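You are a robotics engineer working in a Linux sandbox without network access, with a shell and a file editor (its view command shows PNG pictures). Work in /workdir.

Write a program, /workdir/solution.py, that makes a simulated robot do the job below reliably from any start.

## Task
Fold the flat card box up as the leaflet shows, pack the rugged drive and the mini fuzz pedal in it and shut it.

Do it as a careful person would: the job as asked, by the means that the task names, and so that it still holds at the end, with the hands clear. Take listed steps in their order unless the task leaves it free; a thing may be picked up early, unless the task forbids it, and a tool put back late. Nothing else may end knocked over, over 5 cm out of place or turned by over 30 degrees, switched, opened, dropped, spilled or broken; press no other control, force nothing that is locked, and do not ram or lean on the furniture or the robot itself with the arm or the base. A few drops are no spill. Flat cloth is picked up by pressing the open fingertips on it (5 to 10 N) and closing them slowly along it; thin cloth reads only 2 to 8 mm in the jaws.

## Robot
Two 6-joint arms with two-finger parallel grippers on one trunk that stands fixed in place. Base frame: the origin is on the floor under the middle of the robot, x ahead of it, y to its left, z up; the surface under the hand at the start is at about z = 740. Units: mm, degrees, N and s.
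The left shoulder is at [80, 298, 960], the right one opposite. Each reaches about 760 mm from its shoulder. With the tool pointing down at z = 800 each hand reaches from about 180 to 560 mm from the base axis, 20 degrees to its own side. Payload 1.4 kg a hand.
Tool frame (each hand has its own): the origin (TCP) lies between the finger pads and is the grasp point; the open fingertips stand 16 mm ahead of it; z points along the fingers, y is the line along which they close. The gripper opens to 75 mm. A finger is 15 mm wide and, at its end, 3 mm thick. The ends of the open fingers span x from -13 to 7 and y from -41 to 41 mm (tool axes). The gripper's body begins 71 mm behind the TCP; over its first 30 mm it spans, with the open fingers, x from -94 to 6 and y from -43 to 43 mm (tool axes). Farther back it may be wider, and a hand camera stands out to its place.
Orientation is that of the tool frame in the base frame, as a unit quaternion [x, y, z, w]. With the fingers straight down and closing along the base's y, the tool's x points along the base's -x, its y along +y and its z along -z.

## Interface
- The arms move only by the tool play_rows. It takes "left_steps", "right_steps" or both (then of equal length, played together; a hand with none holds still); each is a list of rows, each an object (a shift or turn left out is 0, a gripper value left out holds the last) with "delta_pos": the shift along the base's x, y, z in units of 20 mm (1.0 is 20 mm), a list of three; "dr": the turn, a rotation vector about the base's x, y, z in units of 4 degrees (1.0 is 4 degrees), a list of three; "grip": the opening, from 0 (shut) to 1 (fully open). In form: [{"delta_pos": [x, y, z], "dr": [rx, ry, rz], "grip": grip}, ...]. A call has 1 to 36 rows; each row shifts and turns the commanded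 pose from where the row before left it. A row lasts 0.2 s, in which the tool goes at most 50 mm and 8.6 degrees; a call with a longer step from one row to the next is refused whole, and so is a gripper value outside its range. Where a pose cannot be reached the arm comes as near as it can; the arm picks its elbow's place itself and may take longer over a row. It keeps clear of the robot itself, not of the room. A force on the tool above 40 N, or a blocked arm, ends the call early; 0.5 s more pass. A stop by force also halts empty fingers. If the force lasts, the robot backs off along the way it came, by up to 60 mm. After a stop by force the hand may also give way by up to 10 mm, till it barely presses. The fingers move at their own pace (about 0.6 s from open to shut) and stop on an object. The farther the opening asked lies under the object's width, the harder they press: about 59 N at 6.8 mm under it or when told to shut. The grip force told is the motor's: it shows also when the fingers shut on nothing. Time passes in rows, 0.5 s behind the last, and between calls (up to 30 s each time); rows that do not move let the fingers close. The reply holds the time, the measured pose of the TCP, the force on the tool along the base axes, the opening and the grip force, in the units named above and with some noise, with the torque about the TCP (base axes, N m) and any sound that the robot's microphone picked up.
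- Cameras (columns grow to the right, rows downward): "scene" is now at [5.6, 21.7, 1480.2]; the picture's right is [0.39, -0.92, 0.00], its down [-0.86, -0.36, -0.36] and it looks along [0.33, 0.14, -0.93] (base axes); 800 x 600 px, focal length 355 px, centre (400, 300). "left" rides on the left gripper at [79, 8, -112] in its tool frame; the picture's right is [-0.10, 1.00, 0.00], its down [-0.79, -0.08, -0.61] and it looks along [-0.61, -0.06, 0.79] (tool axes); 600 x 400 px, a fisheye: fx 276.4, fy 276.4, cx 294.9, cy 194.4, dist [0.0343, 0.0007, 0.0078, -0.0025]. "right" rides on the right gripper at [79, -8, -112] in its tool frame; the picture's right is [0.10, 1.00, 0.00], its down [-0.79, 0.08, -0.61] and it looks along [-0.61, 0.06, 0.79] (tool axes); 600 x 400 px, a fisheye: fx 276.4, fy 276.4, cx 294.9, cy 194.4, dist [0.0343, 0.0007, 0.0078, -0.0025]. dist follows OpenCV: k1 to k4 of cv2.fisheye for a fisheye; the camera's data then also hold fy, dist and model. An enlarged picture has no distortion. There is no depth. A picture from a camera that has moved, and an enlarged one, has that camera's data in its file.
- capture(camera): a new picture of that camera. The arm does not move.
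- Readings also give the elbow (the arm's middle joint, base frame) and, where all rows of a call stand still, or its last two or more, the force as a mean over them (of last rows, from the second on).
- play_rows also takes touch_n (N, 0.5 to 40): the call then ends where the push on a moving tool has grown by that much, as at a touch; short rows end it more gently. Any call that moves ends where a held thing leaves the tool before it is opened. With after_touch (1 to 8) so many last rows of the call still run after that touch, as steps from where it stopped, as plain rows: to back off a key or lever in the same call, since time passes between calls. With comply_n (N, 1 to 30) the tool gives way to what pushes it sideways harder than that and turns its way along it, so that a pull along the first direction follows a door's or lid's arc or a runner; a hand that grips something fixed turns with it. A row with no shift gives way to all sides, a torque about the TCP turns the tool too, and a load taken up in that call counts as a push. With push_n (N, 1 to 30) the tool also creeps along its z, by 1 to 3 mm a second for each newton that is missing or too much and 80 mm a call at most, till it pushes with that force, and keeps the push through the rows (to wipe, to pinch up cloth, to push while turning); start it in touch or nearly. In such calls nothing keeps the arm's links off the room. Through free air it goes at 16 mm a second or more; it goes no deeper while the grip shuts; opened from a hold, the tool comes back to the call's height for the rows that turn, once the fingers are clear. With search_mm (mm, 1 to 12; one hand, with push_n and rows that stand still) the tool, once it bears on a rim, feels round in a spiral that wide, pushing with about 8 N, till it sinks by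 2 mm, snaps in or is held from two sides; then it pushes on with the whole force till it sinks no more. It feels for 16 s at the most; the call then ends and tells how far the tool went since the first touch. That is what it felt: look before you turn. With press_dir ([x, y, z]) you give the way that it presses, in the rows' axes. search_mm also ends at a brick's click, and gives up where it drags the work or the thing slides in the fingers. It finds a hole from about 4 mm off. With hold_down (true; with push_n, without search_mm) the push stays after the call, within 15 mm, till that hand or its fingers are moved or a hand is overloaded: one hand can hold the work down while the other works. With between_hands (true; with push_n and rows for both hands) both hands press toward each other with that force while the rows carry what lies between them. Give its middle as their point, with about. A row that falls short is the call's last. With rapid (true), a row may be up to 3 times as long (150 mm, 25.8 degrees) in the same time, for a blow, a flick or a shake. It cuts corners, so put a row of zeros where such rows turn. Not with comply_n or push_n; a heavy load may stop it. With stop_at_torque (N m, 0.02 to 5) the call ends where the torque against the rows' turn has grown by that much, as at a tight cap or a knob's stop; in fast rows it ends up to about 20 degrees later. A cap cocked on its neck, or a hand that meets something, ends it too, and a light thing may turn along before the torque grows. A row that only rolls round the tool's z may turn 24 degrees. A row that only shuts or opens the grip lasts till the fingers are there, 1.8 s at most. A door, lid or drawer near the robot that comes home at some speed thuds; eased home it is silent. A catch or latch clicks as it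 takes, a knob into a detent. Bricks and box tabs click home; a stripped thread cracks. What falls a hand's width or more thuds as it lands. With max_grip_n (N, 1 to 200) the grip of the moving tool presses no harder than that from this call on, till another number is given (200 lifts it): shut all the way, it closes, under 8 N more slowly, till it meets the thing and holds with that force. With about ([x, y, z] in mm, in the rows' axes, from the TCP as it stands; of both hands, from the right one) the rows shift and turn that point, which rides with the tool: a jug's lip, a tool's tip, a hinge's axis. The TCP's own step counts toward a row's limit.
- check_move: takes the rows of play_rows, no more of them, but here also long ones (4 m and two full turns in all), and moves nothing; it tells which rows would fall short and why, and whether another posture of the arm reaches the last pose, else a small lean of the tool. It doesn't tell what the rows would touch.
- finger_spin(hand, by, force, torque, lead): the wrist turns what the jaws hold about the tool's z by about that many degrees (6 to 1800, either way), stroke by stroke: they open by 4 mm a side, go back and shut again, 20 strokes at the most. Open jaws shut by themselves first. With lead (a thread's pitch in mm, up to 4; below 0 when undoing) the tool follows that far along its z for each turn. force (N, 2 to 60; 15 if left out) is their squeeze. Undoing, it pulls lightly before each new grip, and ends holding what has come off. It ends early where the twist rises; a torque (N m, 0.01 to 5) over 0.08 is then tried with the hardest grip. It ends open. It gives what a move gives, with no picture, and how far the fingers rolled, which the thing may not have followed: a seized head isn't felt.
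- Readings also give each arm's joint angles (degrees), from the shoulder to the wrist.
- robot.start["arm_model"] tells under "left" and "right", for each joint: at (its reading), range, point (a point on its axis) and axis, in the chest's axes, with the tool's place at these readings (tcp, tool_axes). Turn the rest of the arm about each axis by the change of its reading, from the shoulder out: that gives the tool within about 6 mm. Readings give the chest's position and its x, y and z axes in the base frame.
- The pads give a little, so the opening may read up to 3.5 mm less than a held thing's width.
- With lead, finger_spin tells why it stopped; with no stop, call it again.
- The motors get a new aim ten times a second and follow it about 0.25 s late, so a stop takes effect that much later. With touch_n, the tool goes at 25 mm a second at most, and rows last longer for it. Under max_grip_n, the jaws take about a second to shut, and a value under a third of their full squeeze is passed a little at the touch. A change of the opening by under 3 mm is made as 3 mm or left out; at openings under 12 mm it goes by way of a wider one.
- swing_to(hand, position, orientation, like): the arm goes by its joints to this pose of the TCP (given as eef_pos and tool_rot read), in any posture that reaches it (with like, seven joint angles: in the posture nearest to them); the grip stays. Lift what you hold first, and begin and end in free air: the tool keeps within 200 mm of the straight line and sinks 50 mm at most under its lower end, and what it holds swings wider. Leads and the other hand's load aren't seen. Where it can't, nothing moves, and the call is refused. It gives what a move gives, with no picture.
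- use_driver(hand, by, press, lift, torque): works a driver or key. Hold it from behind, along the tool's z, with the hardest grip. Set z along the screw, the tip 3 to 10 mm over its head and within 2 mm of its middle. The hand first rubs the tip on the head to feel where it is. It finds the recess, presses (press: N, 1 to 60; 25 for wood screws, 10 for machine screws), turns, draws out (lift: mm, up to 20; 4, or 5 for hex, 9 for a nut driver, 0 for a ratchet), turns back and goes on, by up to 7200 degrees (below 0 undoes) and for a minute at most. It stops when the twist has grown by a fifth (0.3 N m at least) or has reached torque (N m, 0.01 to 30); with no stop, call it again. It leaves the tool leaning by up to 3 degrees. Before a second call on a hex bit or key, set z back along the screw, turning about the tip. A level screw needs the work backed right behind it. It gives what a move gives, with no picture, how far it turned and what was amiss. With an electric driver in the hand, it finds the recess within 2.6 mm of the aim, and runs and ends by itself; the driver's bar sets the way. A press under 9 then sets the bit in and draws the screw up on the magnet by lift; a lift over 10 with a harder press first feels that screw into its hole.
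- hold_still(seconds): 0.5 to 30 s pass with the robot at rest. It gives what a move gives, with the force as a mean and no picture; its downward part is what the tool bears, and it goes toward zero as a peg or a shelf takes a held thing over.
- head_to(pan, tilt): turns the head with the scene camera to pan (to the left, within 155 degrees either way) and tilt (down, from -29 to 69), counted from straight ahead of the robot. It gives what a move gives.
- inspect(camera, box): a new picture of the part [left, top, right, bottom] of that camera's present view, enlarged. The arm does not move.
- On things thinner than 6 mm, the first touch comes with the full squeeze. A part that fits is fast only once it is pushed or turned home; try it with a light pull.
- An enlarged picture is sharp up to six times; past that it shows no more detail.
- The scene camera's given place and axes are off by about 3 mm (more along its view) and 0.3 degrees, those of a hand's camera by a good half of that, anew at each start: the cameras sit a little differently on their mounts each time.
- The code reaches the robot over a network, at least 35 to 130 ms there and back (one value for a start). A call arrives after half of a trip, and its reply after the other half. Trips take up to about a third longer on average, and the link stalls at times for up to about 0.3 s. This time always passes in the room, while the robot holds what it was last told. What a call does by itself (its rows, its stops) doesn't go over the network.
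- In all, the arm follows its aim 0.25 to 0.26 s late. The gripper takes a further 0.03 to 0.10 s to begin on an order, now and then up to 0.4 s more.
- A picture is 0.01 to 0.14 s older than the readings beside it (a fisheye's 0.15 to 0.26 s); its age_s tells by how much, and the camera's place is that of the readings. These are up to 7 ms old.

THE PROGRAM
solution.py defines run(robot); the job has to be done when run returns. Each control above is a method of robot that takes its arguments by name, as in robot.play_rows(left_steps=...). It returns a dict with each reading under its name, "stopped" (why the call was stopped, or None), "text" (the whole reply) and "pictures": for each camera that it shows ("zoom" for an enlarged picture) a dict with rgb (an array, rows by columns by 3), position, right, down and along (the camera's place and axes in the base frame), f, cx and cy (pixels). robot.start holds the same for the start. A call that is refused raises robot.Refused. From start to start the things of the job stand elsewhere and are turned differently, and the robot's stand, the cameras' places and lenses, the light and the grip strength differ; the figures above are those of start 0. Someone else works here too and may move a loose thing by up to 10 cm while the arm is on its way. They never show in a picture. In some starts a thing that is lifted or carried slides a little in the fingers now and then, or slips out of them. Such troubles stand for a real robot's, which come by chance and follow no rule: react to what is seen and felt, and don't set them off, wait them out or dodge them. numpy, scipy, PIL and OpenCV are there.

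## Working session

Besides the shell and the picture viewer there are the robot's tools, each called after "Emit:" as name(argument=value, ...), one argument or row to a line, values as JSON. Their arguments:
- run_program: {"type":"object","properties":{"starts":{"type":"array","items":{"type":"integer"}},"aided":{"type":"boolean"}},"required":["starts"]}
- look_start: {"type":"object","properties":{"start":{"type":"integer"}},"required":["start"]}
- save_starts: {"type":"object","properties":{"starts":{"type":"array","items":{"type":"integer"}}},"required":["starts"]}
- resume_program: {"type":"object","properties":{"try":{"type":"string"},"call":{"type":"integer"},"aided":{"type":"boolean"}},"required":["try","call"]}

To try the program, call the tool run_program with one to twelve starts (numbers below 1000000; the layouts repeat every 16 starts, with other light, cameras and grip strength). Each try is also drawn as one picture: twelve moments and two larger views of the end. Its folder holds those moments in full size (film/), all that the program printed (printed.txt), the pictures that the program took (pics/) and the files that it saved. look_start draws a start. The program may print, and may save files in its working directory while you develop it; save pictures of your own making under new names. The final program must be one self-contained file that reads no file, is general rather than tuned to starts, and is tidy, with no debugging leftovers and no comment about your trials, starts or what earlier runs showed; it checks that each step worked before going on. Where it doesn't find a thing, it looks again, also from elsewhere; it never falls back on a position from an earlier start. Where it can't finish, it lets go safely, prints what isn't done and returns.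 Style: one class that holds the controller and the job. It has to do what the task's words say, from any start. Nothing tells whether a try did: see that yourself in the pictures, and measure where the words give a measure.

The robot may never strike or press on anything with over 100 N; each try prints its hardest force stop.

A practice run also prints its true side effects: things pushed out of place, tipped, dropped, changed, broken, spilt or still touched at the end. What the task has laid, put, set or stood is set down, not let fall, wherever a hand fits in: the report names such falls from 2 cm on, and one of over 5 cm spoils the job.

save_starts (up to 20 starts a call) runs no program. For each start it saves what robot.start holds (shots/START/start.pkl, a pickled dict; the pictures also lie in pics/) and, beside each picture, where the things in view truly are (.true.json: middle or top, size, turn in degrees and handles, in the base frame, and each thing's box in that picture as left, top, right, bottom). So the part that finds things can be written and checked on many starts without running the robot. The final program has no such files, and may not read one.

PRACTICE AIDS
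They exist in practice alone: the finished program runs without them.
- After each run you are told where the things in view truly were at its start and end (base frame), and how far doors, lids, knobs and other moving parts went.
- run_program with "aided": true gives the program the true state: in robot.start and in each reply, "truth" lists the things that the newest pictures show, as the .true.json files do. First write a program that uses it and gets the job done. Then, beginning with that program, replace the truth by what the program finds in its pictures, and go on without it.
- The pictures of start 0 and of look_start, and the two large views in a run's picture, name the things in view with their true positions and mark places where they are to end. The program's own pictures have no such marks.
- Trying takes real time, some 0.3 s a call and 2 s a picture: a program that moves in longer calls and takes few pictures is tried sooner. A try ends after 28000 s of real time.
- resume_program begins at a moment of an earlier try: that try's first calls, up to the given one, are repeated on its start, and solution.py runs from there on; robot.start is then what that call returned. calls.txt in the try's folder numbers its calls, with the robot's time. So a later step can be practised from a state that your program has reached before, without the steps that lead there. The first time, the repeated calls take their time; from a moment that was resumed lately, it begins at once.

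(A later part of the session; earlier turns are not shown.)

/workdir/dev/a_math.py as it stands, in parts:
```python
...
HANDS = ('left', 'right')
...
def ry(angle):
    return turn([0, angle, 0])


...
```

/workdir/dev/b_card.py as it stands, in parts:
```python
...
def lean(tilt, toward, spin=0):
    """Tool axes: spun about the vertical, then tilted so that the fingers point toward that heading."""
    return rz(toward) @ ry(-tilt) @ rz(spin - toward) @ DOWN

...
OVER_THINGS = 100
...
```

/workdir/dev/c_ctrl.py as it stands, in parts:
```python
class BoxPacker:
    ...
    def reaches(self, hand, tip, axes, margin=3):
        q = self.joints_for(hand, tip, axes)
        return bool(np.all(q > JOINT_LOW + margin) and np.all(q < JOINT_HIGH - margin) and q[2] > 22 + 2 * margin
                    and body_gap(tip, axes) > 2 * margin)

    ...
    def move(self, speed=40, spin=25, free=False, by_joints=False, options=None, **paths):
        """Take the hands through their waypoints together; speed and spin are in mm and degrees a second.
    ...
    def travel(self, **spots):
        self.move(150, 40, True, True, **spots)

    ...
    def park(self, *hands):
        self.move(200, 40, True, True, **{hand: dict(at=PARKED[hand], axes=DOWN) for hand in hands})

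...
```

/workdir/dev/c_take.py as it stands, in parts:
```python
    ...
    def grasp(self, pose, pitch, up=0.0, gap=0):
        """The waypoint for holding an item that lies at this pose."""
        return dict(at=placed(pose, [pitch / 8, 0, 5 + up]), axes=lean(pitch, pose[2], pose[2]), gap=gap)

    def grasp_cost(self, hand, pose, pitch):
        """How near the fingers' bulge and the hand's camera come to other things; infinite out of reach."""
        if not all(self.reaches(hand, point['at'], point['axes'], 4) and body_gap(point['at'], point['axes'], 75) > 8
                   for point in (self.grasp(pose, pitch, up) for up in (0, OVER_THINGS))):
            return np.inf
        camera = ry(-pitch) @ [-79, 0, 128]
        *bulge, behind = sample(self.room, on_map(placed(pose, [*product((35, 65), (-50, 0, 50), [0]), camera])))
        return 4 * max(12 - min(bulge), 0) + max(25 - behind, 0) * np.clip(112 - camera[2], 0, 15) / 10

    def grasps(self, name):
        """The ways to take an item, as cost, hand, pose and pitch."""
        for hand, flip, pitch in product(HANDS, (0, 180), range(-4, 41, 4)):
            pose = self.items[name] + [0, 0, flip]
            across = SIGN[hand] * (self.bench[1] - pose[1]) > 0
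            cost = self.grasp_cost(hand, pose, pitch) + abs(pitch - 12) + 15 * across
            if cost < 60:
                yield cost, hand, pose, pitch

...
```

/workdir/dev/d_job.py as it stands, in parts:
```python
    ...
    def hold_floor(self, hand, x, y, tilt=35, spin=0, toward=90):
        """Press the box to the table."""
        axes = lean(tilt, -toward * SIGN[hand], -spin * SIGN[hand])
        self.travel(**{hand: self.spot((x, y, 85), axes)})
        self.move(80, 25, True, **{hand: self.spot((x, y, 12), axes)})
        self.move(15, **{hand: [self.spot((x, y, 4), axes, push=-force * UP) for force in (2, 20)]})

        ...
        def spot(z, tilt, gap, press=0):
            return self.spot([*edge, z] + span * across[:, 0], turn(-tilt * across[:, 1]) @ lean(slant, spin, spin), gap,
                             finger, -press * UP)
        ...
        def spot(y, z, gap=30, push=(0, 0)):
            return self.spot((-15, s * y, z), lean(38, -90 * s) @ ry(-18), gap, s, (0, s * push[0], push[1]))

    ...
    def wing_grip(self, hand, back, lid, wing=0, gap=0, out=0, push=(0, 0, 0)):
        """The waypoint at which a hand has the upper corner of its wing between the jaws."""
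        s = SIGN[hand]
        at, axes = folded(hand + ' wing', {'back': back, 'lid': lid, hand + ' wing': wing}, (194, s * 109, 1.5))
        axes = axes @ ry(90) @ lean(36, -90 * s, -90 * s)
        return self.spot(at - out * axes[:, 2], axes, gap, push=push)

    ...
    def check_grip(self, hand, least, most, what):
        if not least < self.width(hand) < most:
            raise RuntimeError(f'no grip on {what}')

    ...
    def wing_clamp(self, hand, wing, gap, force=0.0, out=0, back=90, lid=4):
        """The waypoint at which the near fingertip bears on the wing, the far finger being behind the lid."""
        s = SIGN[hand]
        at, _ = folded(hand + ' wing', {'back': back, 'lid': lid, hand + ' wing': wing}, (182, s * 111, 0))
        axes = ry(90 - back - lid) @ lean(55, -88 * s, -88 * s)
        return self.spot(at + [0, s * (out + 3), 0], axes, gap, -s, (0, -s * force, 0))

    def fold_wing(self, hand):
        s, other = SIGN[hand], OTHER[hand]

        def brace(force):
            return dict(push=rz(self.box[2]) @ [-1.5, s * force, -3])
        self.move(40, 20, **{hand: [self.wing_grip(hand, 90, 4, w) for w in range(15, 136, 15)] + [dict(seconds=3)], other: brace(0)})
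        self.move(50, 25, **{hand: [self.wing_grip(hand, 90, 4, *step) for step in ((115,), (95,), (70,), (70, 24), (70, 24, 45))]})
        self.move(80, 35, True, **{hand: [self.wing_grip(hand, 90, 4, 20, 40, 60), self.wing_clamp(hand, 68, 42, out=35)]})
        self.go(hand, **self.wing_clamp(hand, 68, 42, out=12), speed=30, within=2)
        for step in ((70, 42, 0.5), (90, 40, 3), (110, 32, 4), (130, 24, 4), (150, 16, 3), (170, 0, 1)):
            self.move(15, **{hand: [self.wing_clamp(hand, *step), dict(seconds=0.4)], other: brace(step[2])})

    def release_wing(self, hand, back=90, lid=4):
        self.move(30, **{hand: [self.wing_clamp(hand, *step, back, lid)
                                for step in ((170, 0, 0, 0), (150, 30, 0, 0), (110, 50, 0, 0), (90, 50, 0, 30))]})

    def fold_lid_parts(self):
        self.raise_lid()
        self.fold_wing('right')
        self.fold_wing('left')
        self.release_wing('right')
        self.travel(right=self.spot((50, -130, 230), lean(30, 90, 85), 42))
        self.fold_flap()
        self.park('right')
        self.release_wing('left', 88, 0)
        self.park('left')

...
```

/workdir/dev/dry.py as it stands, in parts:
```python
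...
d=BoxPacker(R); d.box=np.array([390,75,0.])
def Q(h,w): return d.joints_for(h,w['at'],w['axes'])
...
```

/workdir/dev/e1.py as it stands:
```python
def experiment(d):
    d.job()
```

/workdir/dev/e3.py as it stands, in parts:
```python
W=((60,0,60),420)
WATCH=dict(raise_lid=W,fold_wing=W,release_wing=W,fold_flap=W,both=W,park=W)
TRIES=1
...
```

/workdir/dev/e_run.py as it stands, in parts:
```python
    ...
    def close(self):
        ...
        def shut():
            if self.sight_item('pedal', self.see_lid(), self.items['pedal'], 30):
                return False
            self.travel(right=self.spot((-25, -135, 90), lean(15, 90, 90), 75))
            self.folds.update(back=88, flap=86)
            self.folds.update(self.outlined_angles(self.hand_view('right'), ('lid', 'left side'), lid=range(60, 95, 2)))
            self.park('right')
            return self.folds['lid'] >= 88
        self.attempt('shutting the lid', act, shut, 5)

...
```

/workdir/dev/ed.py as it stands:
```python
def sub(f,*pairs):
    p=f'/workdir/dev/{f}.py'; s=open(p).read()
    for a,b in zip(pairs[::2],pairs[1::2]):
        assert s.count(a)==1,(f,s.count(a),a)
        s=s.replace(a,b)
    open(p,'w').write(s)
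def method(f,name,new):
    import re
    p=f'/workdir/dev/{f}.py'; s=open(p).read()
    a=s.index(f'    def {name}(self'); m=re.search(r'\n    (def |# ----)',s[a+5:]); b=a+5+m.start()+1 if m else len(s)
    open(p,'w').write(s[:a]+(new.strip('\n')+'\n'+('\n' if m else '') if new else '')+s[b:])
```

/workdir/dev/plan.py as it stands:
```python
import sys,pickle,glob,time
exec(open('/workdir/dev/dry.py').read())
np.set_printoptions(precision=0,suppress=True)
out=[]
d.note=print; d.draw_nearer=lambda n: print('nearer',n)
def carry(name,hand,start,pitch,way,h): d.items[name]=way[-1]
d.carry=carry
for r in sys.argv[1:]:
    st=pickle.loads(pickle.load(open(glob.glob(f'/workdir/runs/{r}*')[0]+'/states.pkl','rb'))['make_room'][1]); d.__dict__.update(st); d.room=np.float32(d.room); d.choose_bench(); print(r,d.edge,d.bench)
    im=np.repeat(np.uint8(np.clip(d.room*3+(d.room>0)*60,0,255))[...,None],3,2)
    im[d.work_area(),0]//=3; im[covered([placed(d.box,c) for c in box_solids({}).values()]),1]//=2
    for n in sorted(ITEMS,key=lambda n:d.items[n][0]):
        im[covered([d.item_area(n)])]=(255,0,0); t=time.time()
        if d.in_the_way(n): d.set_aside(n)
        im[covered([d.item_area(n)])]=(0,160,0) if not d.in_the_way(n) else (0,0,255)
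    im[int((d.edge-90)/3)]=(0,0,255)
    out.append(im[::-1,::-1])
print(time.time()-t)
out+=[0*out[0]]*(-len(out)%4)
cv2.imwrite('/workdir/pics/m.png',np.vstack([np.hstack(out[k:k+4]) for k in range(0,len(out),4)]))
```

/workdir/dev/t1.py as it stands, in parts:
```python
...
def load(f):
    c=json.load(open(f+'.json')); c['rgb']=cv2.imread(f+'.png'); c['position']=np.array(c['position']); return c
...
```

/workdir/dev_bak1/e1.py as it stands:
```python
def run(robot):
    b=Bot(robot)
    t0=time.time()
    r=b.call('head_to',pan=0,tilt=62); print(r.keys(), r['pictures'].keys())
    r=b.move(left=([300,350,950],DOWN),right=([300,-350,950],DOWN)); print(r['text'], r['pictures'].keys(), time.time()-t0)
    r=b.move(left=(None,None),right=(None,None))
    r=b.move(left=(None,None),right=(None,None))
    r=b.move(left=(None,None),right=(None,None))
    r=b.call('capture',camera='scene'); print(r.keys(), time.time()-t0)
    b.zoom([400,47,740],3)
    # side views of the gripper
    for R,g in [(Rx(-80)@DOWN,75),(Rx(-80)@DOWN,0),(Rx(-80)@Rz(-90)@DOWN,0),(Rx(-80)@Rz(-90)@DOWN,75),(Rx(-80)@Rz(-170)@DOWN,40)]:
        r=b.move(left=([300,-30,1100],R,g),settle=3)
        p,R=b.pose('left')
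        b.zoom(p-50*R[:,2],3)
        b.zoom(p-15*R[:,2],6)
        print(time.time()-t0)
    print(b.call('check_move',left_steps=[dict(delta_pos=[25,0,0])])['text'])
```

```bash
cd /workdir && cat dev/dry.py | head -20; python3 - <<'E'
exec(open('dev/dry.py').read())
np.set_printoptions(precision=0,suppress=True)
for x in (355,370,390,404):
  for y in (72,92):
    d.box=np.array([x,y,0.]); o=[]
    for h in HANDS:
      for nm,f in (('clamp',lambda b:d.wing_clamp(h,170,0,0,0,b,4)),('open',lambda b:d.wing_clamp(h,90,50,0,0,b,4)),('g0',lambda b:d.wing_grip(h,b,4,0)),('g135',lambda b:d.wing_grip(h,b,4,135))):
        ok=[b for b in range(90,30,-4) if d.reaches(h,f(b)['at'],f(b)['axes'],2)]
        o.append(f'{h[0]}{nm}:{min(ok) if ok else None}')
    print(x,y,*o)
E
```

```text
# dry.py : helper for offline reach / clearance questions
import glob,os,numpy as np
os.chdir('/tmp')
src=''.join(open(f).read() for f in sorted(glob.glob('/workdir/dev/[a-z]_*.py')))
STATE='';VERBOSE=False
exec(src)
class R: start={h+k:v for h in HANDS for k,v in (('_eef_pos',[300,SIGN[h]*300,1000]),('_tool_rot',[0,1,0,0]))}
d=BoxPacker(R); d.box=np.array([390,75,0.])
def Q(h,w): return d.joints_for(h,w['at'],w['axes'])
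def ok(h,w): return d.reaches(h,w['at'],w['axes'])
def pair(l,r): return ok('left',l),ok('right',r),clearance(Q('left',l),Q('right',r)) if np.isfinite([Q('left',l),Q('right',r)]).all() else None
355 72 lclamp:58 lopen:62 lg0:70 lg135:62 rclamp:54 ropen:54 rg0:66 rg135:82
355 92 lclamp:62 lopen:66 lg0:70 lg135:62 rclamp:54 ropen:54 rg0:66 rg135:86
370 72 lclamp:62 lopen:66 lg0:70 lg135:66 rclamp:58 ropen:58 rg0:70 rg135:82
370 92 lclamp:62 lopen:66 lg0:70 lg135:62 rclamp:58 ropen:58 rg0:70 rg135:86
390 72 lclamp:66 lopen:66 lg0:74 lg135:66 rclamp:62 ropen:62 rg0:74 rg135:86
390 92 lclamp:66 lopen:70 lg0:74 lg135:66 rclamp:62 ropen:62 rg0:74 rg135:86
404 72 lclamp:66 lopen:70 lg0:74 lg135:70 rclamp:66 ropen:66 rg0:74 rg135:86
404 92 lclamp:70 lopen:70 lg0:74 lg135:66 rclamp:66 ropen:66 rg0:78 rg135:90
```

```bash
cd /workdir && python3 - <<'E'
exec(open('dev/ed.py').read())
sub('d_job','''axes = ry(90 - back - lid) @ lean(55, -88 * s, -88 * s)''','''axes = ry(min(90 - back - lid, 14)) @ lean(55, -88 * s, -88 * s)''',
'''        self.release_wing('right')
''','''        self.release_wing('right', 90, 90)
''',
'''self.release_wing('left', 88, 0)''','''self.release_wing('left', 72, 46)''',
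'''other: brace(0)})
''','''other: brace(0)})
        self.check_grip(hand, 1, 6, f'the {hand} wing')
''')
method('d_job','release_wing','''    def release_wing(self, hand, back, last):
        """Let a clamped wing go while the lid leans from one angle of the back wall to another."""
        steps = (170, 0, 0, 0, back), (150, 30, 0, 0, (back + last) / 2), (110, 50, 0, 0, last), (90, 50, 0, 30, last)
        self.move(30, **{hand: [self.wing_clamp(hand, *step) for step in steps]})
''')
E
grep -h "mv fold_wing" runs/106_start{2,3,8}/log.txt | awk '{printf "%s%s ",$4,$NF}'; echo; python3 dev/plan.py 106_start2 106_start3 106_start8 106_start10 | cut -c1-150; python3 dev/mk.py dev/dryall.py 2>&1 | tail -12; cat dev/dryall.py | head -30
```

```text
l2.1 r2.2 r24.1 r40.6 l2.1 r40.6 l2.1 r40.6 l2.1 r31.5 l2.1 r23.8 l2.1 r15.6 l2.1 r5.5 l2.1 r5.1 l24.1 l42.8 l42.8 r4.9 l39.8 r4.8 l31.7 r4.8 l24.1 r4.8 l14.8 r4.9 l4.7 r5.5 l2.0 r2.0 r24.1 r40.8 l2.0 r40.8 l2.0 r40.8 l2.0 r32.0 l2.0 r24.1 l2.0 r15.0 l2.0 r4.4 l2.0 r3.7 l24.1 l43.2 l43.2 r3.7 l40.1 r3.7 l32.0 r3.7 l22.4 r3.7 l15.3 r3.7 l7.1 r3.7 l2.0 r2.0 r24.1 r40.9 l2.0 r40.9 l2.0 r41.2 l2.0 r31.4 l2.0 r23.8 l2.0 r14.5 l2.0 r4.6 l2.0 r4.0 l24.1 l42.6 l42.6 r4.0 l39.6 r4.0 l31.7 r4.0 l23.8 r4.0 l14.5 r4.0 l6.9 r4.0 
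106_start2 234.0 [390.  72.   0.]
aside pedal 6.29100602400479 ('right', array([ 332., -106.,   29.]), 12, [array([ 279., -174.,   50.])])
aside drive 5.9062282757032 ('right', array([ 466., -140.,   87.]), 8, [array([ 504., -147.,   19.])])
106_start3 288.0 [390.  92.   0.]
aside pedal 20.136371668767957 ('right', array([412.,  11.,   3.]), 12, [array([ 315., -174.,   86.])])
aside drive 56.26634526955236 ('left', array([554.,  -5.,  -2.]), 32, [array([468., 411.,  15.])])
106_start8 189.0 [390.  92.   0.]
aside pedal 37.25257199272214 ('left', array([310., -27.,  22.]), 12, [array([288., 411.,  26.])])
aside drive 38.099707164040865 ('left', array([447.,   7.,  21.]), 12, [array([459., 429.,  -2.])])
106_start10 336.0 [406.  72.   0.]
aside pedal 11.493243148304602 ('right', array([473., -57.,  10.]), 12, [array([ 387., -246.,    9.])])
aside drive inf None
nearer drive
0.03004312515258789
[390, 72, 0]
   fold_lid_parts () the left hand does not reach [539. 184. 837.] [ -1.   72.9  29.2  90.4  35.3 -88.3]
[370, 92, 0]
DRY reach left ('release_wing', 1336) [ -4.  65.  45.  87.  36. -93.] [519. 209. 837.]
DRY reach left ('park', 557) [ -6.  60.  49.  87.  41. -88.] [506. 234. 854.]
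[408, 72, 0]
[414, 82, 3]
DRY reach right ('fold_ear', 1124) [40. 74. 25. 78. 99. 36.] [454.  21. 795.]
DRY reach right ('rise', 551) [40. 67. 26. 82. 99. 36.] [450.  18. 850.]
   fold_lid_parts () the left hand does not reach [557. 207. 837.] [ -3.9  75.2  24.5  90.2  34.6 -88.3]
def experiment(d):
  for bench in ([390,72,0],[370,92,0],[408,72,0],[414,82,3]):
    d.bench=np.array(bench,float); d.room=np.full(MAP.shape[:2],80.); d.edge=200; print(bench)
    for f,a in [('pry',('left',(0,135),-90,0,18)),('pry',('right',(0,-135),90,0,18)),('fold_side',('left',)),('fold_side',('right',)),('nudge_side',('left',)),('nudge_side',('right',)),
      ('ears',('left',)),('ears',('right',)),('pry',('left',(-157.7,10),0,-90,34,13)),('raise_front',()),('raise_front',(0,)),('raise_front',(25,)),('lock_front',()),('bend_back',()),('crease_flap',()),('fold_lid_parts',()),('shut_lid',())]:
        d.box=np.array(bench,float); d.folds.update(back=46 if f!='fold_lid_parts' else 12,lid=5,flap=52); d.park(*HANDS)
        if bench[0]<380 and f not in ('bend_back','crease_flap','fold_lid_parts','shut_lid'): continue
        try:
            if f=='ears':
                d.hold_floor(OTHER[a[0]], -8, -22 * SIGN[a[0]], 33, 15); d.fold_ear(a[0],SIGN[a[0]]); d.fold_ear(a[0],-SIGN[a[0]])
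            else: getattr(d,f)(*a)
            d.withdraw()
        except RuntimeError as e: print('  ',f,a,e)
```

```bash
cd /workdir && python3 - <<'E'
exec(open('dev/ed.py').read())
sub('d_job','''axes = ry(min(90 - back - lid, 14)) @ lean(55, -88 * s, -88 * s)''','''axes = ry(90 - back - lid) @ lean(55, -88 * s, -88 * s)''',
'''        self.release_wing('right', 90, 90)
''','''        self.release_wing('right')
''',
'''        self.park('right')
        self.release_wing('left', 72, 46)
''','''        self.travel(right=self.spot((-10, -130, 200), lean(35, 90, 70)))
        self.hold_floor('right', -12, -30, 35, 45, 45)
        self.release_wing('left', 84, 0)
''')
method('d_job','release_wing','''    def release_wing(self, hand, back=90, lid=4):
        self.move(30, **{hand: [self.wing_clamp(hand, *step, back, lid)
                                for step in ((170, 0, 0, 0), (150, 30, 0, 0), (110, 50, 0, 0), (90, 50, 0, 30))]})
''')
sub('c_take','if cost < 60:','if cost < 75:')
E
python3 dev/plan.py 106_start10 | cut -c1-150; python3 dev/mk.py dev/dryall.py 2>&1 | tail -12; python3 dev/mk.py dev/e1.py
```

```text
106_start10 336.0 [406.  72.   0.]
aside pedal 11.493243148304602 ('right', array([473., -57.,  10.]), 12, [array([ 387., -246.,    9.])])
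aside drive inf None
nearer drive
0.033135414123535156
[390, 72, 0]
[370, 92, 0]
[408, 72, 0]
[414, 82, 3]
DRY reach right ('fold_ear', 1124) [40. 74. 25. 78. 99. 36.] [454.  21. 795.]
DRY reach right ('rise', 551) [40. 67. 26. 82. 99. 36.] [450.  18. 850.]
```

```bash
cd /workdir && grep aside runs/106_start10/log.txt | grep -v -E "TRY|CHECK"; cat >> dev/plan.py <<'E'
E
python3 - <<'E'
import pickle
exec(open('dev/dry.py').read())
np.set_printoptions(precision=0,suppress=True)
st=pickle.loads(pickle.load(open('/workdir/runs/106_start10/states.pkl','rb'))['make_room'][1]); d.__dict__.update(st); d.room=np.float32(d.room)
print(d.items)
for h in HANDS:
  for fl in (0,180):
    p=d.items['drive']+[0,0,fl]
    print(h,p,[(pt,[int(d.reaches(h,**{k if k=='axes' else 'tip':v for k,v in d.grasp(p,pt,u).items() if k!='gap'},margin=4)) for u in (0,62,100)]) for pt in range(0,41,8)], Q(h,d.grasp(p,16,100)))
E
```

```text
37 aside pedal 10.0 right [473.  -57.   10.3] 12 [ 387.  -237.    10.9]
65 aside drive 68.3 right [522.4 -54.8  85.5] 24 [ 603.  -111.    39.2]
{'drive': array([594., -84.,  85.]), 'pedal': array([473., -57.,  10.])}
left [594. -84.  85.] [(0, [0, 0, 0]), (8, [0, 0, 0]), (16, [0, 0, 0]), (24, [0, 0, 0]), (32, [0, 0, 0]), (40, [0, 0, 0])] [nan nan nan nan nan nan]
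left [594. -84. 265.] [(0, [0, 0, 0]), (8, [0, 0, 0]), (16, [0, 0, 0]), (24, [0, 0, 0]), (32, [0, 0, 0]), (40, [0, 0, 0])] [nan nan nan nan nan nan]
right [594. -84.  85.] [(0, [0, 0, 0]), (8, [0, 0, 0]), (16, [0, 0, 0]), (24, [0, 0, 0]), (32, [0, 0, 0]), (40, [1, 0, 0])] [nan nan nan nan nan nan]
right [594. -84. 265.] [(0, [0, 0, 0]), (8, [0, 0, 0]), (16, [0, 0, 0]), (24, [0, 0, 0]), (32, [0, 0, 0]), (40, [0, 0, 0])] [nan nan nan nan nan nan]
```

```bash
cd /workdir && python3 - <<'E'
exec(open('dev/ed.py').read())
sub('c_take','for up in (0, OVER_THINGS)','for up in (0, 62)')
E
python3 dev/mk.py dev/e1.py
```

```text
(no output)
```

Emit:
run_program(
  starts=[0,1,4,5,6,7],
  aided=true,
)

```text
start 0: the program ran to its end; ended at 1044 s after 541 calls; force stops 0; side effects: none; picture: runs/110_start0/film.png
truly, at the start (base frame, mm): flat card box middle [375.0, 165.0, 741.0], turned -29.0 degrees; rugged drive middle [485.0, -73.0, 749.0], turned -58.0 degrees; flat card box inside top [376.0, 167.0, 743.0], turned -29.0 degrees; mini fuzz pedal middle [333.0, -60.0, 756.0], turned -179.0 degrees; cleaner bottle cap middle [241.0, -320.0, 748.0], turned 90.0 degrees; caddy middle [364.0, -500.0, 766.0], turned -90.0 degrees; flat card box left back ear middle [318.0, 296.0, 741.0], turned to 0.0 degrees (shut 90.0, open 0.0); flat card box left side middle [276.0, 220.0, 741.0], turned to 0.0 degrees (shut 90.0, open 0.0); flat card box back wall middle [417.0, 243.0, 741.0], turned to -0.0 degrees (shut 90.0, open 0.0); flat card box left lid wing middle [368.0, 367.0, 741.0], turned to 0.0 degrees (shut 90.0, open 0.0); duster middle [386.0, -244.0, 756.0], its own corners [[372.0, -128.0, 742.0], [313.0, -217.0, 741.0], [302.0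, -337.0, 741.0], [454.0, -250.0, 741.0]], 29% lying open; head cleaner bottle middle [495.0, -335.0, 780.0], turned -90.0 degrees; flat card box lid middle [457.0, 316.0, 741.0], turned to 0.0 degrees (shut 90.0, open 0.0); flat card box left front ear middle [232.0, 140.0, 741.0], turned to -0.0 degrees (shut 90.0, open 0.0); flat card box front wall middle [333.0, 88.0, 741.0], turned to -0.0 degrees (shut 90.0, open 0.0); flat card box lid flap middle [495.0, 385.0, 741.0], turned to 0.0 degrees (shut 90.0, open 0.0)
truly, at the end (base frame, mm): flat card box middle [393.0, 64.0, 741.0], turned -88.0 degrees; rugged drive middle [395.0, 94.0, 752.0], turned -88.0 degrees; flat card box inside top [395.0, 64.0, 743.0], turned -88.0 degrees; mini fuzz pedal middle [240.0, -230.0, 756.0], turned 113.0 degrees; cleaner bottle cap middle [241.0, -320.0, 748.0], turned 90.0 degrees; duster middle [386.0, -244.0, 756.0], its own corners [[372.0, -128.0, 742.0], [313.0, -217.0, 741.0], [302.0, -337.0, 741.0], [454.0, -250.0, 741.0]], 29% lying open; folded teal t-shirt middle [364.0, 557.0, 771.0], turned -89.0 degrees; caddy middle [364.0, -500.0, 766.0], turned -90.0 degrees; folded teal t-shirt middle [373.0, 562.0, 750.0], turned -91.0 degrees; head cleaner bottle middle [495.0, -335.0, 780.0], turned -90.0 degrees; flat card box left front ear middle [328.0, 127.0, 764.0], turned to 89.5 degrees (shut 90.0, open 0.0); flat card box left side middle [391.0, 156.0, 763.0], turned to 88.5 degrees (shut 90.0, open 0.0); swab tube middle [500.0, -215.0, 780.0], turned -90.0 degrees; flat card box wall top middle [330.0, 62.0, 785.0], turned to 76.9 degrees (shut 90.0, open 0.0); flat card box left back ear middle [453.0, 133.0, 764.0], turned to 93.9 degrees (shut 90.0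, open 0.0); flat card box left lid wing middle [523.0, 151.0, 828.0], turned to 103.4 degrees (shut 90.0, open 0.0)
truly, parts that move: flat card box left back ear turns from 90 (shut) to 0 (open) degrees: 0 at the start, -33.1 to 163.3 on the way, 93.9 at the end; flat card box left side turns from 90 (shut) to 0 (open) degrees: 0 at the start, -0.1 to 147.9 on the way, 88.5 at the end; flat card box back wall turns from 90 (shut) to 0 (open) degrees: -0 at the start, -0.1 to 90.7 on the way, 44.8 at the end; flat card box left lid wing turns from 90 (shut) to 0 (open) degrees: 0 at the start, -1.8 to 172 on the way, 103.4 at the end; flat card box lid turns from 90 (shut) to 0 (open) degrees: 0 at the start, -0.2 to 13.2 on the way, 0.1 at the end; flat card box left front ear turns from 90 (shut) to 0 (open) degrees: -0 at the start, -33.2 to 147.3 on the way, 89.5 at the end; flat card box front wall turns from 90 (shut) to 0 (open) degrees: -0 at the start, -0.4 to 91.2 on the way, 89.5 at the end; flat card box lid flap turns from 90 (shut) to 0 (open) degrees: 0 at the start, -13.9 to 131.1 on the way, 75.7 at the end
packing the pedal: the pedal is out of reach
packing the pedal: the pedal is out of reach
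packing the pedal: the pedal is out of reach
packing the pedal: the pedal is out of reach
packing the pedal: the pedal is out of reach
EXC

start 1: the program ran to its end; ended at 875 s after 437 calls; force stops 0; side effects: none; picture: runs/110_start1/film.png
truly, at the start (base frame, mm): flat card box middle [404.0, 133.0, 741.0], turned -67.0 degrees; rugged drive middle [525.0, -71.0, 749.0], turned -58.0 degrees; flat card box inside top [406.0, 134.0, 743.0], turned -67.0 degrees; mini fuzz pedal middle [345.0, -71.0, 756.0], turned -123.0 degrees; flat card box left side middle [359.0, 237.0, 741.0], turned to 0.0 degrees (shut 90.0, open 0.0); flat card box left front ear middle [276.0, 201.0, 741.0], turned to -0.0 degrees (shut 90.0, open 0.0); flat card box front wall middle [323.0, 98.0, 741.0], turned to -0.0 degrees (shut 90.0, open 0.0); flat card box left back ear middle [440.0, 272.0, 741.0], turned to 0.0 degrees (shut 90.0, open 0.0); flat card box wall top middle [300.0, 89.0, 741.0], turned to -0.0 degrees (shut 90.0, open 0.0); cleaner bottle cap middle [291.0, -320.0, 748.0], turned 90.0 degrees; flat card box inner wall middle [278.0, 79.0, 741.0], turned to -0.0 degrees (shut 90.0, open 0.0); flat card box back wall middle [485.0, 168.0, 741.0], turned to -0.0 degrees (shut 90.0, open 0.0); caddy middle [414.0, -500.0, 766.0], turned -90.0 degrees; flat card box left lid wing middle [523.0, 297.0, 741.0], turned to 0.0 degrees (shut 90.0, open 0.0); flat card box right side middle [449.0, 30.0, 741.0], turned to 0.0 degrees (shut 90.0, open 0.0); flat card box right front ear middle [366.0, -6.0, 741.0], turned to -0.0 degrees (shut 90.0, open 0.0)
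truly, at the end (base frame, mm): flat card box middle [382.0, 73.0, 741.0], turned -91.0 degrees; rugged drive middle [598.0, -89.0, 749.0], turned -88.0 degrees; flat card box inside top [383.0, 73.0, 743.0], turned -91.0 degrees; mini fuzz pedal middle [271.0, -177.0, 756.0], turned 161.0 degrees; cleaner bottle cap middle [291.0, -320.0, 748.0], turned 90.0 degrees; duster middle [436.0, -244.0, 756.0], its own corners [[422.0, -128.0, 742.0], [363.0, -217.0, 741.0], [352.0, -337.0, 741.0], [504.0, -250.0, 741.0]], 29% lying open; folded teal t-shirt middle [414.0, 557.0, 771.0], turned -89.0 degrees; flat card box left front ear middle [319.0, 139.0, 763.0], turned to 89.6 degrees (shut 90.0, open 0.0); flat card box left side middle [383.0, 165.0, 763.0], turned to 89.6 degrees (shut 90.0, open 0.0); caddy middle [414.0, -500.0, 766.0], turned -90.0 degrees; folded teal t-shirt middle [423.0, 562.0, 750.0], turned -91.0 degrees; head cleaner bottle middle [545.0, -335.0, 780.0], turned -90.0 degrees; flat card box wall top middle [318.0, 74.0, 785.0], turned to 77.6 degrees (shut 90.0, open 0.0); flat card box left lid wing middle [513.0, 161.0, 830.0], turned to 78.6 degrees (shut 90.0, open 0.0); flat card box left back ear middle [444.0, 140.0, 763.0], turned to 95.1 degrees (shut 90.0, open 0.0); flat card box front wall middle [315.0, 74.0, 763.0], turned to 89.5 degrees (shut 90.0, open 0.0)
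truly, parts that move: flat card box left side turns from 90 (shut) to 0 (open) degrees: 0 at the start, 0 to 155.8 on the way, 89.6 at the end; flat card box left front ear turns from 90 (shut) to 0 (open) degrees: -0 at the start, -61.9 to 143 on the way, 89.6 at the end; flat card box front wall turns from 90 (shut) to 0 (open) degrees: -0 at the start, -0.2 to 90.8 on the way, 89.5 at the end; flat card box left back ear turns from 90 (shut) to 0 (open) degrees: 0 at the start, -61.9 to 164.9 on the way, 95.1 at the end; flat card box wall top turns from 90 (shut) to 0 (open) degrees: -0 at the start, -0 to 98.1 on the way, 77.6 at the end; flat card box inner wall turns from 90 (shut) to 0 (open) degrees: -0 at the start, -0 to 109.5 on the way, 101.2 at the end; flat card box back wall turns from 90 (shut) to 0 (open) degrees: -0 at the start, -0.2 to 90.8 on the way, 45.8 at the end; flat card box left lid wing turns from 90 (shut) to 0 (open) degrees: 0 at the start, -2.5 to 138 on the way, 78.6 at the end
EXC

start 4: the program ran to its end; ended at 282 s after 180 calls; force stops 0; side effects: none; picture: runs/110_start4/film.png
truly, at the start (base frame, mm): flat card box middle [450.0, 192.0, 741.0], turned -122.0 degrees; rugged drive middle [566.0, -74.0, 749.0], turned 15.0 degrees; flat card box inside top [451.0, 191.0, 743.0], turned -122.0 degrees; mini fuzz pedal middle [439.0, -42.0, 756.0], turned 58.0 degrees; flat card box inner wall middle [333.0, 264.0, 741.0], turned to 0.0 degrees (shut 90.0, open 0.0); flat card box wall top middle [354.0, 251.0, 741.0], turned to 0.0 degrees (shut 90.0, open 0.0); flat card box front wall middle [375.0, 238.0, 741.0], turned to -0.0 degrees (shut 90.0, open 0.0); flat card box right front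 ear middle [314.0, 143.0, 741.0], turned to -0.0 degrees (shut 90.0, open 0.0); cleaner bottle cap middle [341.0, -320.0, 748.0], turned 90.0 degrees; flat card box left front ear middle [432.0, 335.0, 741.0], turned to 0.0 degrees (shut 90.0, open 0.0); flat card box right side middle [391.0, 95.0, 741.0], turned to 0.0 degrees (shut 90.0, open 0.0); flat card box left side middle [509.0, 288.0, 741.0], turned to 0.0 degrees (shut 90.0, open 0.0); flat card box back wall middle [525.0, 145.0, 741.0], turned to 0.0 degrees (shut 90.0, open 0.0); flat card box right back ear middle [465.0, 50.0, 741.0], turned to 0.0 degrees (shut 90.0, open 0.0); caddy middle [464.0, -500.0, 766.0], turned -90.0 degrees; flat card box left back ear middle [584.0, 242.0, 741.0], turned to 0.0 degrees (shut 90.0, open 0.0)
truly, at the end (base frame, mm): flat card box middle [446.0, 201.0, 742.0], turned -122.0 degrees; rugged drive middle [550.0, -106.0, 749.0], turned -49.0 degrees; flat card box inside top [448.0, 200.0, 743.0], turned -122.0 degrees; mini fuzz pedal middle [331.0, -218.0, 756.0], turned -73.0 degrees; cleaner bottle cap middle [341.0, -320.0, 748.0], turned 90.0 degrees; flat card box inner wall middle [330.0, 274.0, 741.0], turned to 0.0 degrees (shut 90.0, open 0.0); flat card box wall top middle [350.0, 261.0, 741.0], turned to 0.0 degrees (shut 90.0, open 0.0); flat card box front wall middle [371.0, 247.0, 741.0], turned to 0.0 degrees (shut 90.0, open 0.0); flat card box left front ear middle [430.0, 344.0, 742.0], turned to 0.0 degrees (shut 90.0, open 0.0); flat card box right front ear middle [310.0, 153.0, 742.0], turned to 0.0 degrees (shut 90.0, open 0.0); folded teal t-shirt middle [464.0, 557.0, 771.0], turned -89.0 degrees; duster middle [486.0, -244.0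, 756.0], its own corners [[472.0, -128.0, 742.0], [413.0, -217.0, 741.0], [402.0, -337.0, 741.0], [554.0, -250.0, 741.0]], 29% lying open; flat card box left side middle [506.0, 296.0, 742.0], turned to 0.0 degrees (shut 90.0, open 0.0); folded teal t-shirt middle [473.0, 562.0, 750.0], turned -91.0 degrees; caddy middle [464.0, -500.0, 766.0], turned -90.0 degrees; flat card box right side middle [386.0, 105.0, 742.0], turned to -0.0 degrees (shut 90.0, open 0.0)
truly, parts that move: flat card box inner wall turns from 90 (shut) to 0 (open) degrees: 0 at the start, 0 to 0 on the way, 0 at the end; flat card box wall top turns from 90 (shut) to 0 (open) degrees: 0 at the start, 0 to 0 on the way, 0 at the end; flat card box front wall turns from 90 (shut) to 0 (open) degrees: -0 at the start, -0 to -0 on the way, 0 at the end; flat card box right front ear turns from 90 (shut) to 0 (open) degrees: -0 at the start, -0 to -0 on the way, 0 at the end; flat card box left front ear turns from 90 (shut) to 0 (open) degrees: 0 at the start, 0 to 0 on the way, 0 at the end; flat card box right side turns from 90 (shut) to 0 (open) degrees: 0 at the start, 0 to 0 on the way, -0 at the end; flat card box left side turns from 90 (shut) to 0 (open) degrees: 0 at the start, 0 to 0 on the way, 0 at the end; flat card box back wall turns from 90 (shut) to 0 (open) degrees: 0 at the start, 0 to 0 on the way, -0 at the end
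EXC

start 5: the program ran to its end; ended at 769 s after 375 calls; force stops 0; side effects: none; picture: runs/110_start5/film.png
truly, at the start (base frame, mm): flat card box middle [464.0, 282.0, 741.0], turned -90.0 degrees; rugged drive middle [615.0, 0.0, 749.0], turned 123.0 degrees; flat card box inside top [466.0, 282.0, 743.0], turned -90.0 degrees; mini fuzz pedal middle [457.0, 43.0, 756.0], turned 91.0 degrees; flat card box inner wall middle [326.0, 282.0, 741.0], turned to 0.0 degrees (shut 90.0, open 0.0); flat card box wall top middle [351.0, 282.0, 741.0], turned to -0.0 degrees (shut 90.0, open 0.0); flat card box front wall middle [376.0, 282.0, 741.0], turned to -0.0 degrees (shut 90.0, open 0.0); cleaner bottle cap middle [341.0, -270.0, 748.0], turned 90.0 degrees; flat card box right front ear middle [374.0, 169.0, 741.0], turned to -0.0 degrees (shut 90.0, open 0.0); flat card box left front ear middle [373.0, 395.0, 741.0], turned to -0.0 degrees (shut 90.0, open 0.0); flat card box right side middle [464.0, 169.0, 741.0], turned to 0.0 degrees (shut 90.0, open 0.0); caddy middle [464.0, -450.0, 766.0], turned -90.0 degrees; flat card box left side middle [464.0, 396.0, 741.0], turned to 0.0 degrees (shut 90.0, open 0.0); flat card box back wall middle [552.0, 283.0, 741.0], turned to -0.0 degrees (shut 90.0, open 0.0); duster middle [486.0, -194.0, 756.0], its own corners [[472.0, -78.0, 742.0], [413.0, -167.0, 741.0], [402.0, -287.0, 741.0], [553.0, -201.0, 741.0]], 29% lying open; flat card box right back ear middle [552.0, 170.0, 741.0], turned to 0.0 degrees (shut 90.0, open 0.0)
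truly, at the end (base frame, mm): flat card box middle [388.0, 94.0, 742.0], turned -89.0 degrees; rugged drive middle [623.0, 462.0, 749.0], turned 106.0 degrees; flat card box inside top [390.0, 94.0, 743.0], turned -89.0 degrees; mini fuzz pedal middle [329.0, -172.0, 756.0], turned 115.0 degrees; cleaner bottle cap middle [341.0, -270.0, 748.0], turned 90.0 degrees; flat card box left front ear middle [321.0, 159.0, 765.0], turned to 83.2 degrees (shut 90.0, open 0.0); flat card box left side middle [387.0, 187.0, 763.0], turned to 86.4 degrees (shut 90.0, open 0.0); caddy middle [464.0, -450.0, 766.0], turned -90.0 degrees; flat card box left back ear middle [449.0, 163.0, 764.0], turned to 93.7 degrees (shut 90.0, open 0.0); flat card box inner wall middle [250.0, 92.0, 740.0], turned to -1.3 degrees (shut 90.0, open 0.0); flat card box wall top middle [275.0, 93.0, 741.0], turned to -1.4 degrees (shut 90.0, open 0.0); duster middle [486.0, -194.0, 756.0], its own corners [[472.0, -78.0, 742.0], [413.0, -167.0, 741.0], [402.0, -287.0, 741.0], [553.0, -201.0, 741.0]], 29% lying open; flat card box front wall middle [300.0, 93.0, 742.0], turned to 0.0 degrees (shut 90.0, open 0.0); folded teal t-shirt middle [465.0, 607.0, 771.0], turned -89.0 degrees; folded teal t-shirt middle [473.0, 612.0, 750.0], turned -91.0 degrees; cracked roller middle [425.0, -650.0, 747.0], turned -90.0 degrees
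truly, parts that move: flat card box inner wall turns from 90 (shut) to 0 (open) degrees: 0 at the start, -7.8 to 0 on the way, -1.3 at the end; flat card box wall top turns from 90 (shut) to 0 (open) degrees: -0 at the start, -9.2 to -0 on the way, -1.4 at the end; flat card box front wall turns from 90 (shut) to 0 (open) degrees: -0 at the start, -0.1 to 0.4 on the way, 0 at the end; flat card box right front ear turns from 90 (shut) to 0 (open) degrees: -0 at the start, -37.8 to 140.4 on the way, 80.5 at the end; flat card box left front ear turns from 90 (shut) to 0 (open) degrees: -0 at the start, -53.3 to 144.3 on the way, 83.2 at the end; flat card box right side turns from 90 (shut) to 0 (open) degrees: 0 at the start, -0.1 to 149 on the way, 86.8 at the end; flat card box left side turns from 90 (shut) to 0 (open) degrees: 0 at the start, 0 to 153.3 on the way, 86.4 at the end; flat card box back wall turns from 90 (shut) to 0 (open) degrees: -0 at the start, -0 to 0.2 on the way, 0 at the end
locking the front wall: the inner wall slipped from under the finger
locking the front wall: the inner wall slipped from under the finger
locking the front wall: the inner wall slipped from under the finger
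locking the front wall: the inner wall slipped from under the finger
EXC

start 6: the program ran to its end; ended at 1104 s after 596 calls; force stops 0; side effects: none; picture: runs/110_start6/film.png
truly, at the start (base frame, mm): flat card box middle [386.0, 166.0, 741.0], turned -103.0 degrees; rugged drive middle [507.0, -55.0, 749.0], turned -103.0 degrees; flat card box inside top [387.0, 166.0, 743.0], turned -103.0 degrees; mini fuzz pedal middle [299.0, -76.0, 756.0], turned -38.0 degrees; flat card box left front ear middle [322.0, 296.0, 741.0], turned to -0.0 degrees (shut 90.0, open 0.0); flat card box front wall middle [300.0, 185.0, 741.0], turned to -0.0 degrees (shut 90.0, open 0.0); flat card box wall top middle [275.0, 191.0, 741.0], turned to 0.0 degrees (shut 90.0, open 0.0); flat card box inner wall middle [252.0, 196.0, 741.0], turned to 0.0 degrees (shut 90.0, open 0.0); flat card box left side middle [411.0, 276.0, 741.0], turned to 0.0 degrees (shut 90.0, open 0.0); cleaner bottle cap middle [241.0, -320.0, 748.0], turned 90.0 degrees; caddy middle [364.0, -500.0, 766.0], turned -90.0 degrees; flat card box right front ear middle [273.0, 76.0, 741.0], turned to -0.0 degrees (shut 90.0, open 0.0); flat card box left back ear middle [496.0, 257.0, 741.0], turned to 0.0 degrees (shut 90.0, open 0.0); flat card box back wall middle [472.0, 147.0, 741.0], turned to -0.0 degrees (shut 90.0, open 0.0); flat card box right side middle [361.0, 56.0, 741.0], turned to 0.0 degrees (shut 90.0, open 0.0); duster middle [386.0, -244.0, 756.0], its own corners [[372.0, -128.0, 742.0], [313.0, -217.0, 741.0], [302.0, -337.0, 741.0], [454.0, -250.0, 741.0]], 29% lying open
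truly, at the end (base frame, mm): flat card box middle [389.0, 77.0, 741.0], turned -89.0 degrees; rugged drive middle [393.0, 107.0, 752.0], turned -89.0 degrees; flat card box inside top [390.0, 77.0, 743.0], turned -89.0 degrees; mini fuzz pedal middle [230.0, -134.0, 756.0], turned 15.0 degrees; cleaner bottle cap middle [241.0, -320.0, 748.0], turned 90.0 degrees; duster middle [386.0, -244.0, 756.0], its own corners [[372.0, -128.0, 742.0], [313.0, -217.0, 741.0], [302.0, -337.0, 741.0], [454.0, -250.0, 741.0]], 29% lying open; folded teal t-shirt middle [364.0, 557.0, 771.0], turned -89.0 degrees; caddy middle [364.0, -500.0, 766.0], turned -90.0 degrees; folded teal t-shirt middle [373.0, 562.0, 750.0], turned -91.0 degrees; head cleaner bottle middle [495.0, -335.0, 780.0], turned -90.0 degrees; flat card box left front ear middle [325.0, 141.0, 763.0], turned to 89.6 degrees (shut 90.0, open 0.0); flat card box left side middle [388.0, 168.0, 763.0], turned to 89.0 degrees (shut 90.0, open 0.0); swab tube middle [500.0, -215.0, 780.0], turned -90.0 degrees; flat card box wall top middle [325.0, 76.0, 785.0], turned to 75.1 degrees (shut 90.0, open 0.0); flat card box left back ear middle [451.0, 145.0, 763.0], turned to 91.5 degrees (shut 90.0, open 0.0); flat card box front wall middle [322.0, 76.0, 763.0], turned to 89.5 degrees (shut 90.0, open 0.0)
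truly, parts that move: flat card box left front ear turns from 90 (shut) to 0 (open) degrees: -0 at the start, -43.4 to 147.4 on the way, 89.6 at the end; flat card box front wall turns from 90 (shut) to 0 (open) degrees: -0 at the start, -0.2 to 91 on the way, 89.5 at the end; flat card box wall top turns from 90 (shut) to 0 (open) degrees: 0 at the start, 0 to 98.3 on the way, 75.1 at the end; flat card box inner wall turns from 90 (shut) to 0 (open) degrees: 0 at the start, -0.9 to 109.8 on the way, 103.7 at the end; flat card box left side turns from 90 (shut) to 0 (open) degrees: 0 at the start, 0 to 150.5 on the way, 89 at the end; flat card box right front ear turns from 90 (shut) to 0 (open) degrees: -0 at the start, -30.7 to 144.8 on the way, 89.5 at the end; flat card box left back ear turns from 90 (shut) to 0 (open) degrees: 0 at the start, -43.3 to 158.5 on the way, 91.5 at the end; flat card box back wall turns from 90 (shut) to 0 (open) degrees: -0 at the start, -0.4 to 90.7 on the way, 43.8 at the end
EXC

start 7: the program ran to its end; ended at 760 s after 382 calls; force stops 0; side effects: none; picture: runs/110_start7/film.png
truly, at the start (base frame, mm): flat card box middle [468.0, 97.0, 741.0], turned -71.0 degrees; rugged drive middle [626.0, -120.0, 749.0], turned -119.0 degrees; flat card box inside top [470.0, 98.0, 743.0], turned -71.0 degrees; mini fuzz pedal middle [380.0, -175.0, 756.0], turned 94.0 degrees; flat card box left front ear middle [345.0, 174.0, 741.0], turned to -0.0 degrees (shut 90.0, open 0.0); flat card box inner wall middle [338.0, 52.0, 741.0], turned to 0.0 degrees (shut 90.0, open 0.0); flat card box wall top middle [361.0, 60.0, 741.0], turned to -0.0 degrees (shut 90.0, open 0.0); flat card box front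 wall middle [385.0, 68.0, 741.0], turned to -0.0 degrees (shut 90.0, open 0.0); flat card box left side middle [431.0, 204.0, 741.0], turned to 0.0 degrees (shut 90.0, open 0.0); flat card box right front ear middle [420.0, -39.0, 741.0], turned to -0.0 degrees (shut 90.0, open 0.0); flat card box left back ear middle [513.0, 232.0, 741.0], turned to 0.0 degrees (shut 90.0, open 0.0); flat card box right side middle [505.0, -10.0, 741.0], turned to 0.0 degrees (shut 90.0, open 0.0); flat card box back wall middle [551.0, 126.0, 741.0], turned to -0.0 degrees (shut 90.0, open 0.0); duster middle [486.0, -344.0, 756.0], its own corners [[472.0, -228.0, 742.0], [413.0, -317.0, 741.0], [402.0, -437.0, 741.0], [553.0, -351.0, 741.0]], 29% lying open; cleaner bottle cap middle [341.0, -420.0, 748.0], turned 90.0 degrees; dust brush middle [600.0, -255.0, 776.0], turned -90.0 degrees
truly, at the end (base frame, mm): flat card box middle [388.0, 68.0, 741.0], turned -88.0 degrees; rugged drive middle [626.0, -120.0, 749.0], turned -119.0 degrees; flat card box inside top [390.0, 68.0, 743.0], turned -88.0 degrees; mini fuzz pedal middle [380.0, -175.0, 756.0], turned 94.0 degrees; cleaner bottle cap middle [341.0, -420.0, 748.0], turned 90.0 degrees; folded teal t-shirt middle [465.0, 457.0, 771.0], turned -89.0 degrees; flat card box left front ear middle [315.0, 135.0, 768.0], turned to 74.7 degrees (shut 90.0, open 0.0); flat card box left side middle [384.0, 164.0, 763.0], turned to 78.5 degrees (shut 90.0, open 0.0); duster middle [486.0, -344.0, 756.0], its own corners [[472.0, -228.0, 742.0], [413.0, -317.0, 741.0], [402.0, -437.0, 741.0], [553.0, -351.0, 741.0]], 29% lying open; folded teal t-shirt middle [473.0, 462.0, 750.0], turned -91.0 degrees; flat card box left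 back ear middle [447.0, 143.0, 767.0], turned to 94.1 degrees (shut 90.0, open 0.0); flat card box wall top middle [275.0, 63.0, 741.0], turned to -1.4 degrees (shut 90.0, open 0.0); flat card box inner wall middle [251.0, 62.0, 740.0], turned to -1.4 degrees (shut 90.0, open 0.0); flat card box front wall middle [300.0, 64.0, 742.0], turned to 0.0 degrees (shut 90.0, open 0.0); head cleaner bottle middle [595.0, -435.0, 780.0], turned -90.0 degrees; caddy middle [464.0, -600.0, 766.0], turned -90.0 degrees
truly, parts that move: flat card box left front ear turns from 90 (shut) to 0 (open) degrees: -0 at the start, -29.4 to 148.4 on the way, 74.7 at the end; flat card box inner wall turns from 90 (shut) to 0 (open) degrees: 0 at the start, -8.5 to 0 on the way, -1.4 at the end; flat card box wall top turns from 90 (shut) to 0 (open) degrees: -0 at the start, -10.6 to -0 on the way, -1.4 at the end; flat card box front wall turns from 90 (shut) to 0 (open) degrees: -0 at the start, -0.2 to 0.4 on the way, 0 at the end; flat card box left side turns from 90 (shut) to 0 (open) degrees: 0 at the start, 0 to 147 on the way, 78.5 at the end; flat card box right front ear turns from 90 (shut) to 0 (open) degrees: -0 at the start, -33 to 145.7 on the way, 83.6 at the end; flat card box left back ear turns from 90 (shut) to 0 (open) degrees: 0 at the start, -29.4 to 162.5 on the way, 94.1 at the end; flat card box right side turns from 90 (shut) to 0 (open) degrees: 0 at the start, 0 to 147.9 on the way, 86.2 at the end
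locking the front wall: the inner wall slipped from under the finger
locking the front wall: the inner wall slipped from under the finger
locking the front wall: the inner wall slipped from under the finger
locking the front wall: the inner wall slipped from under the finger
EXC
```

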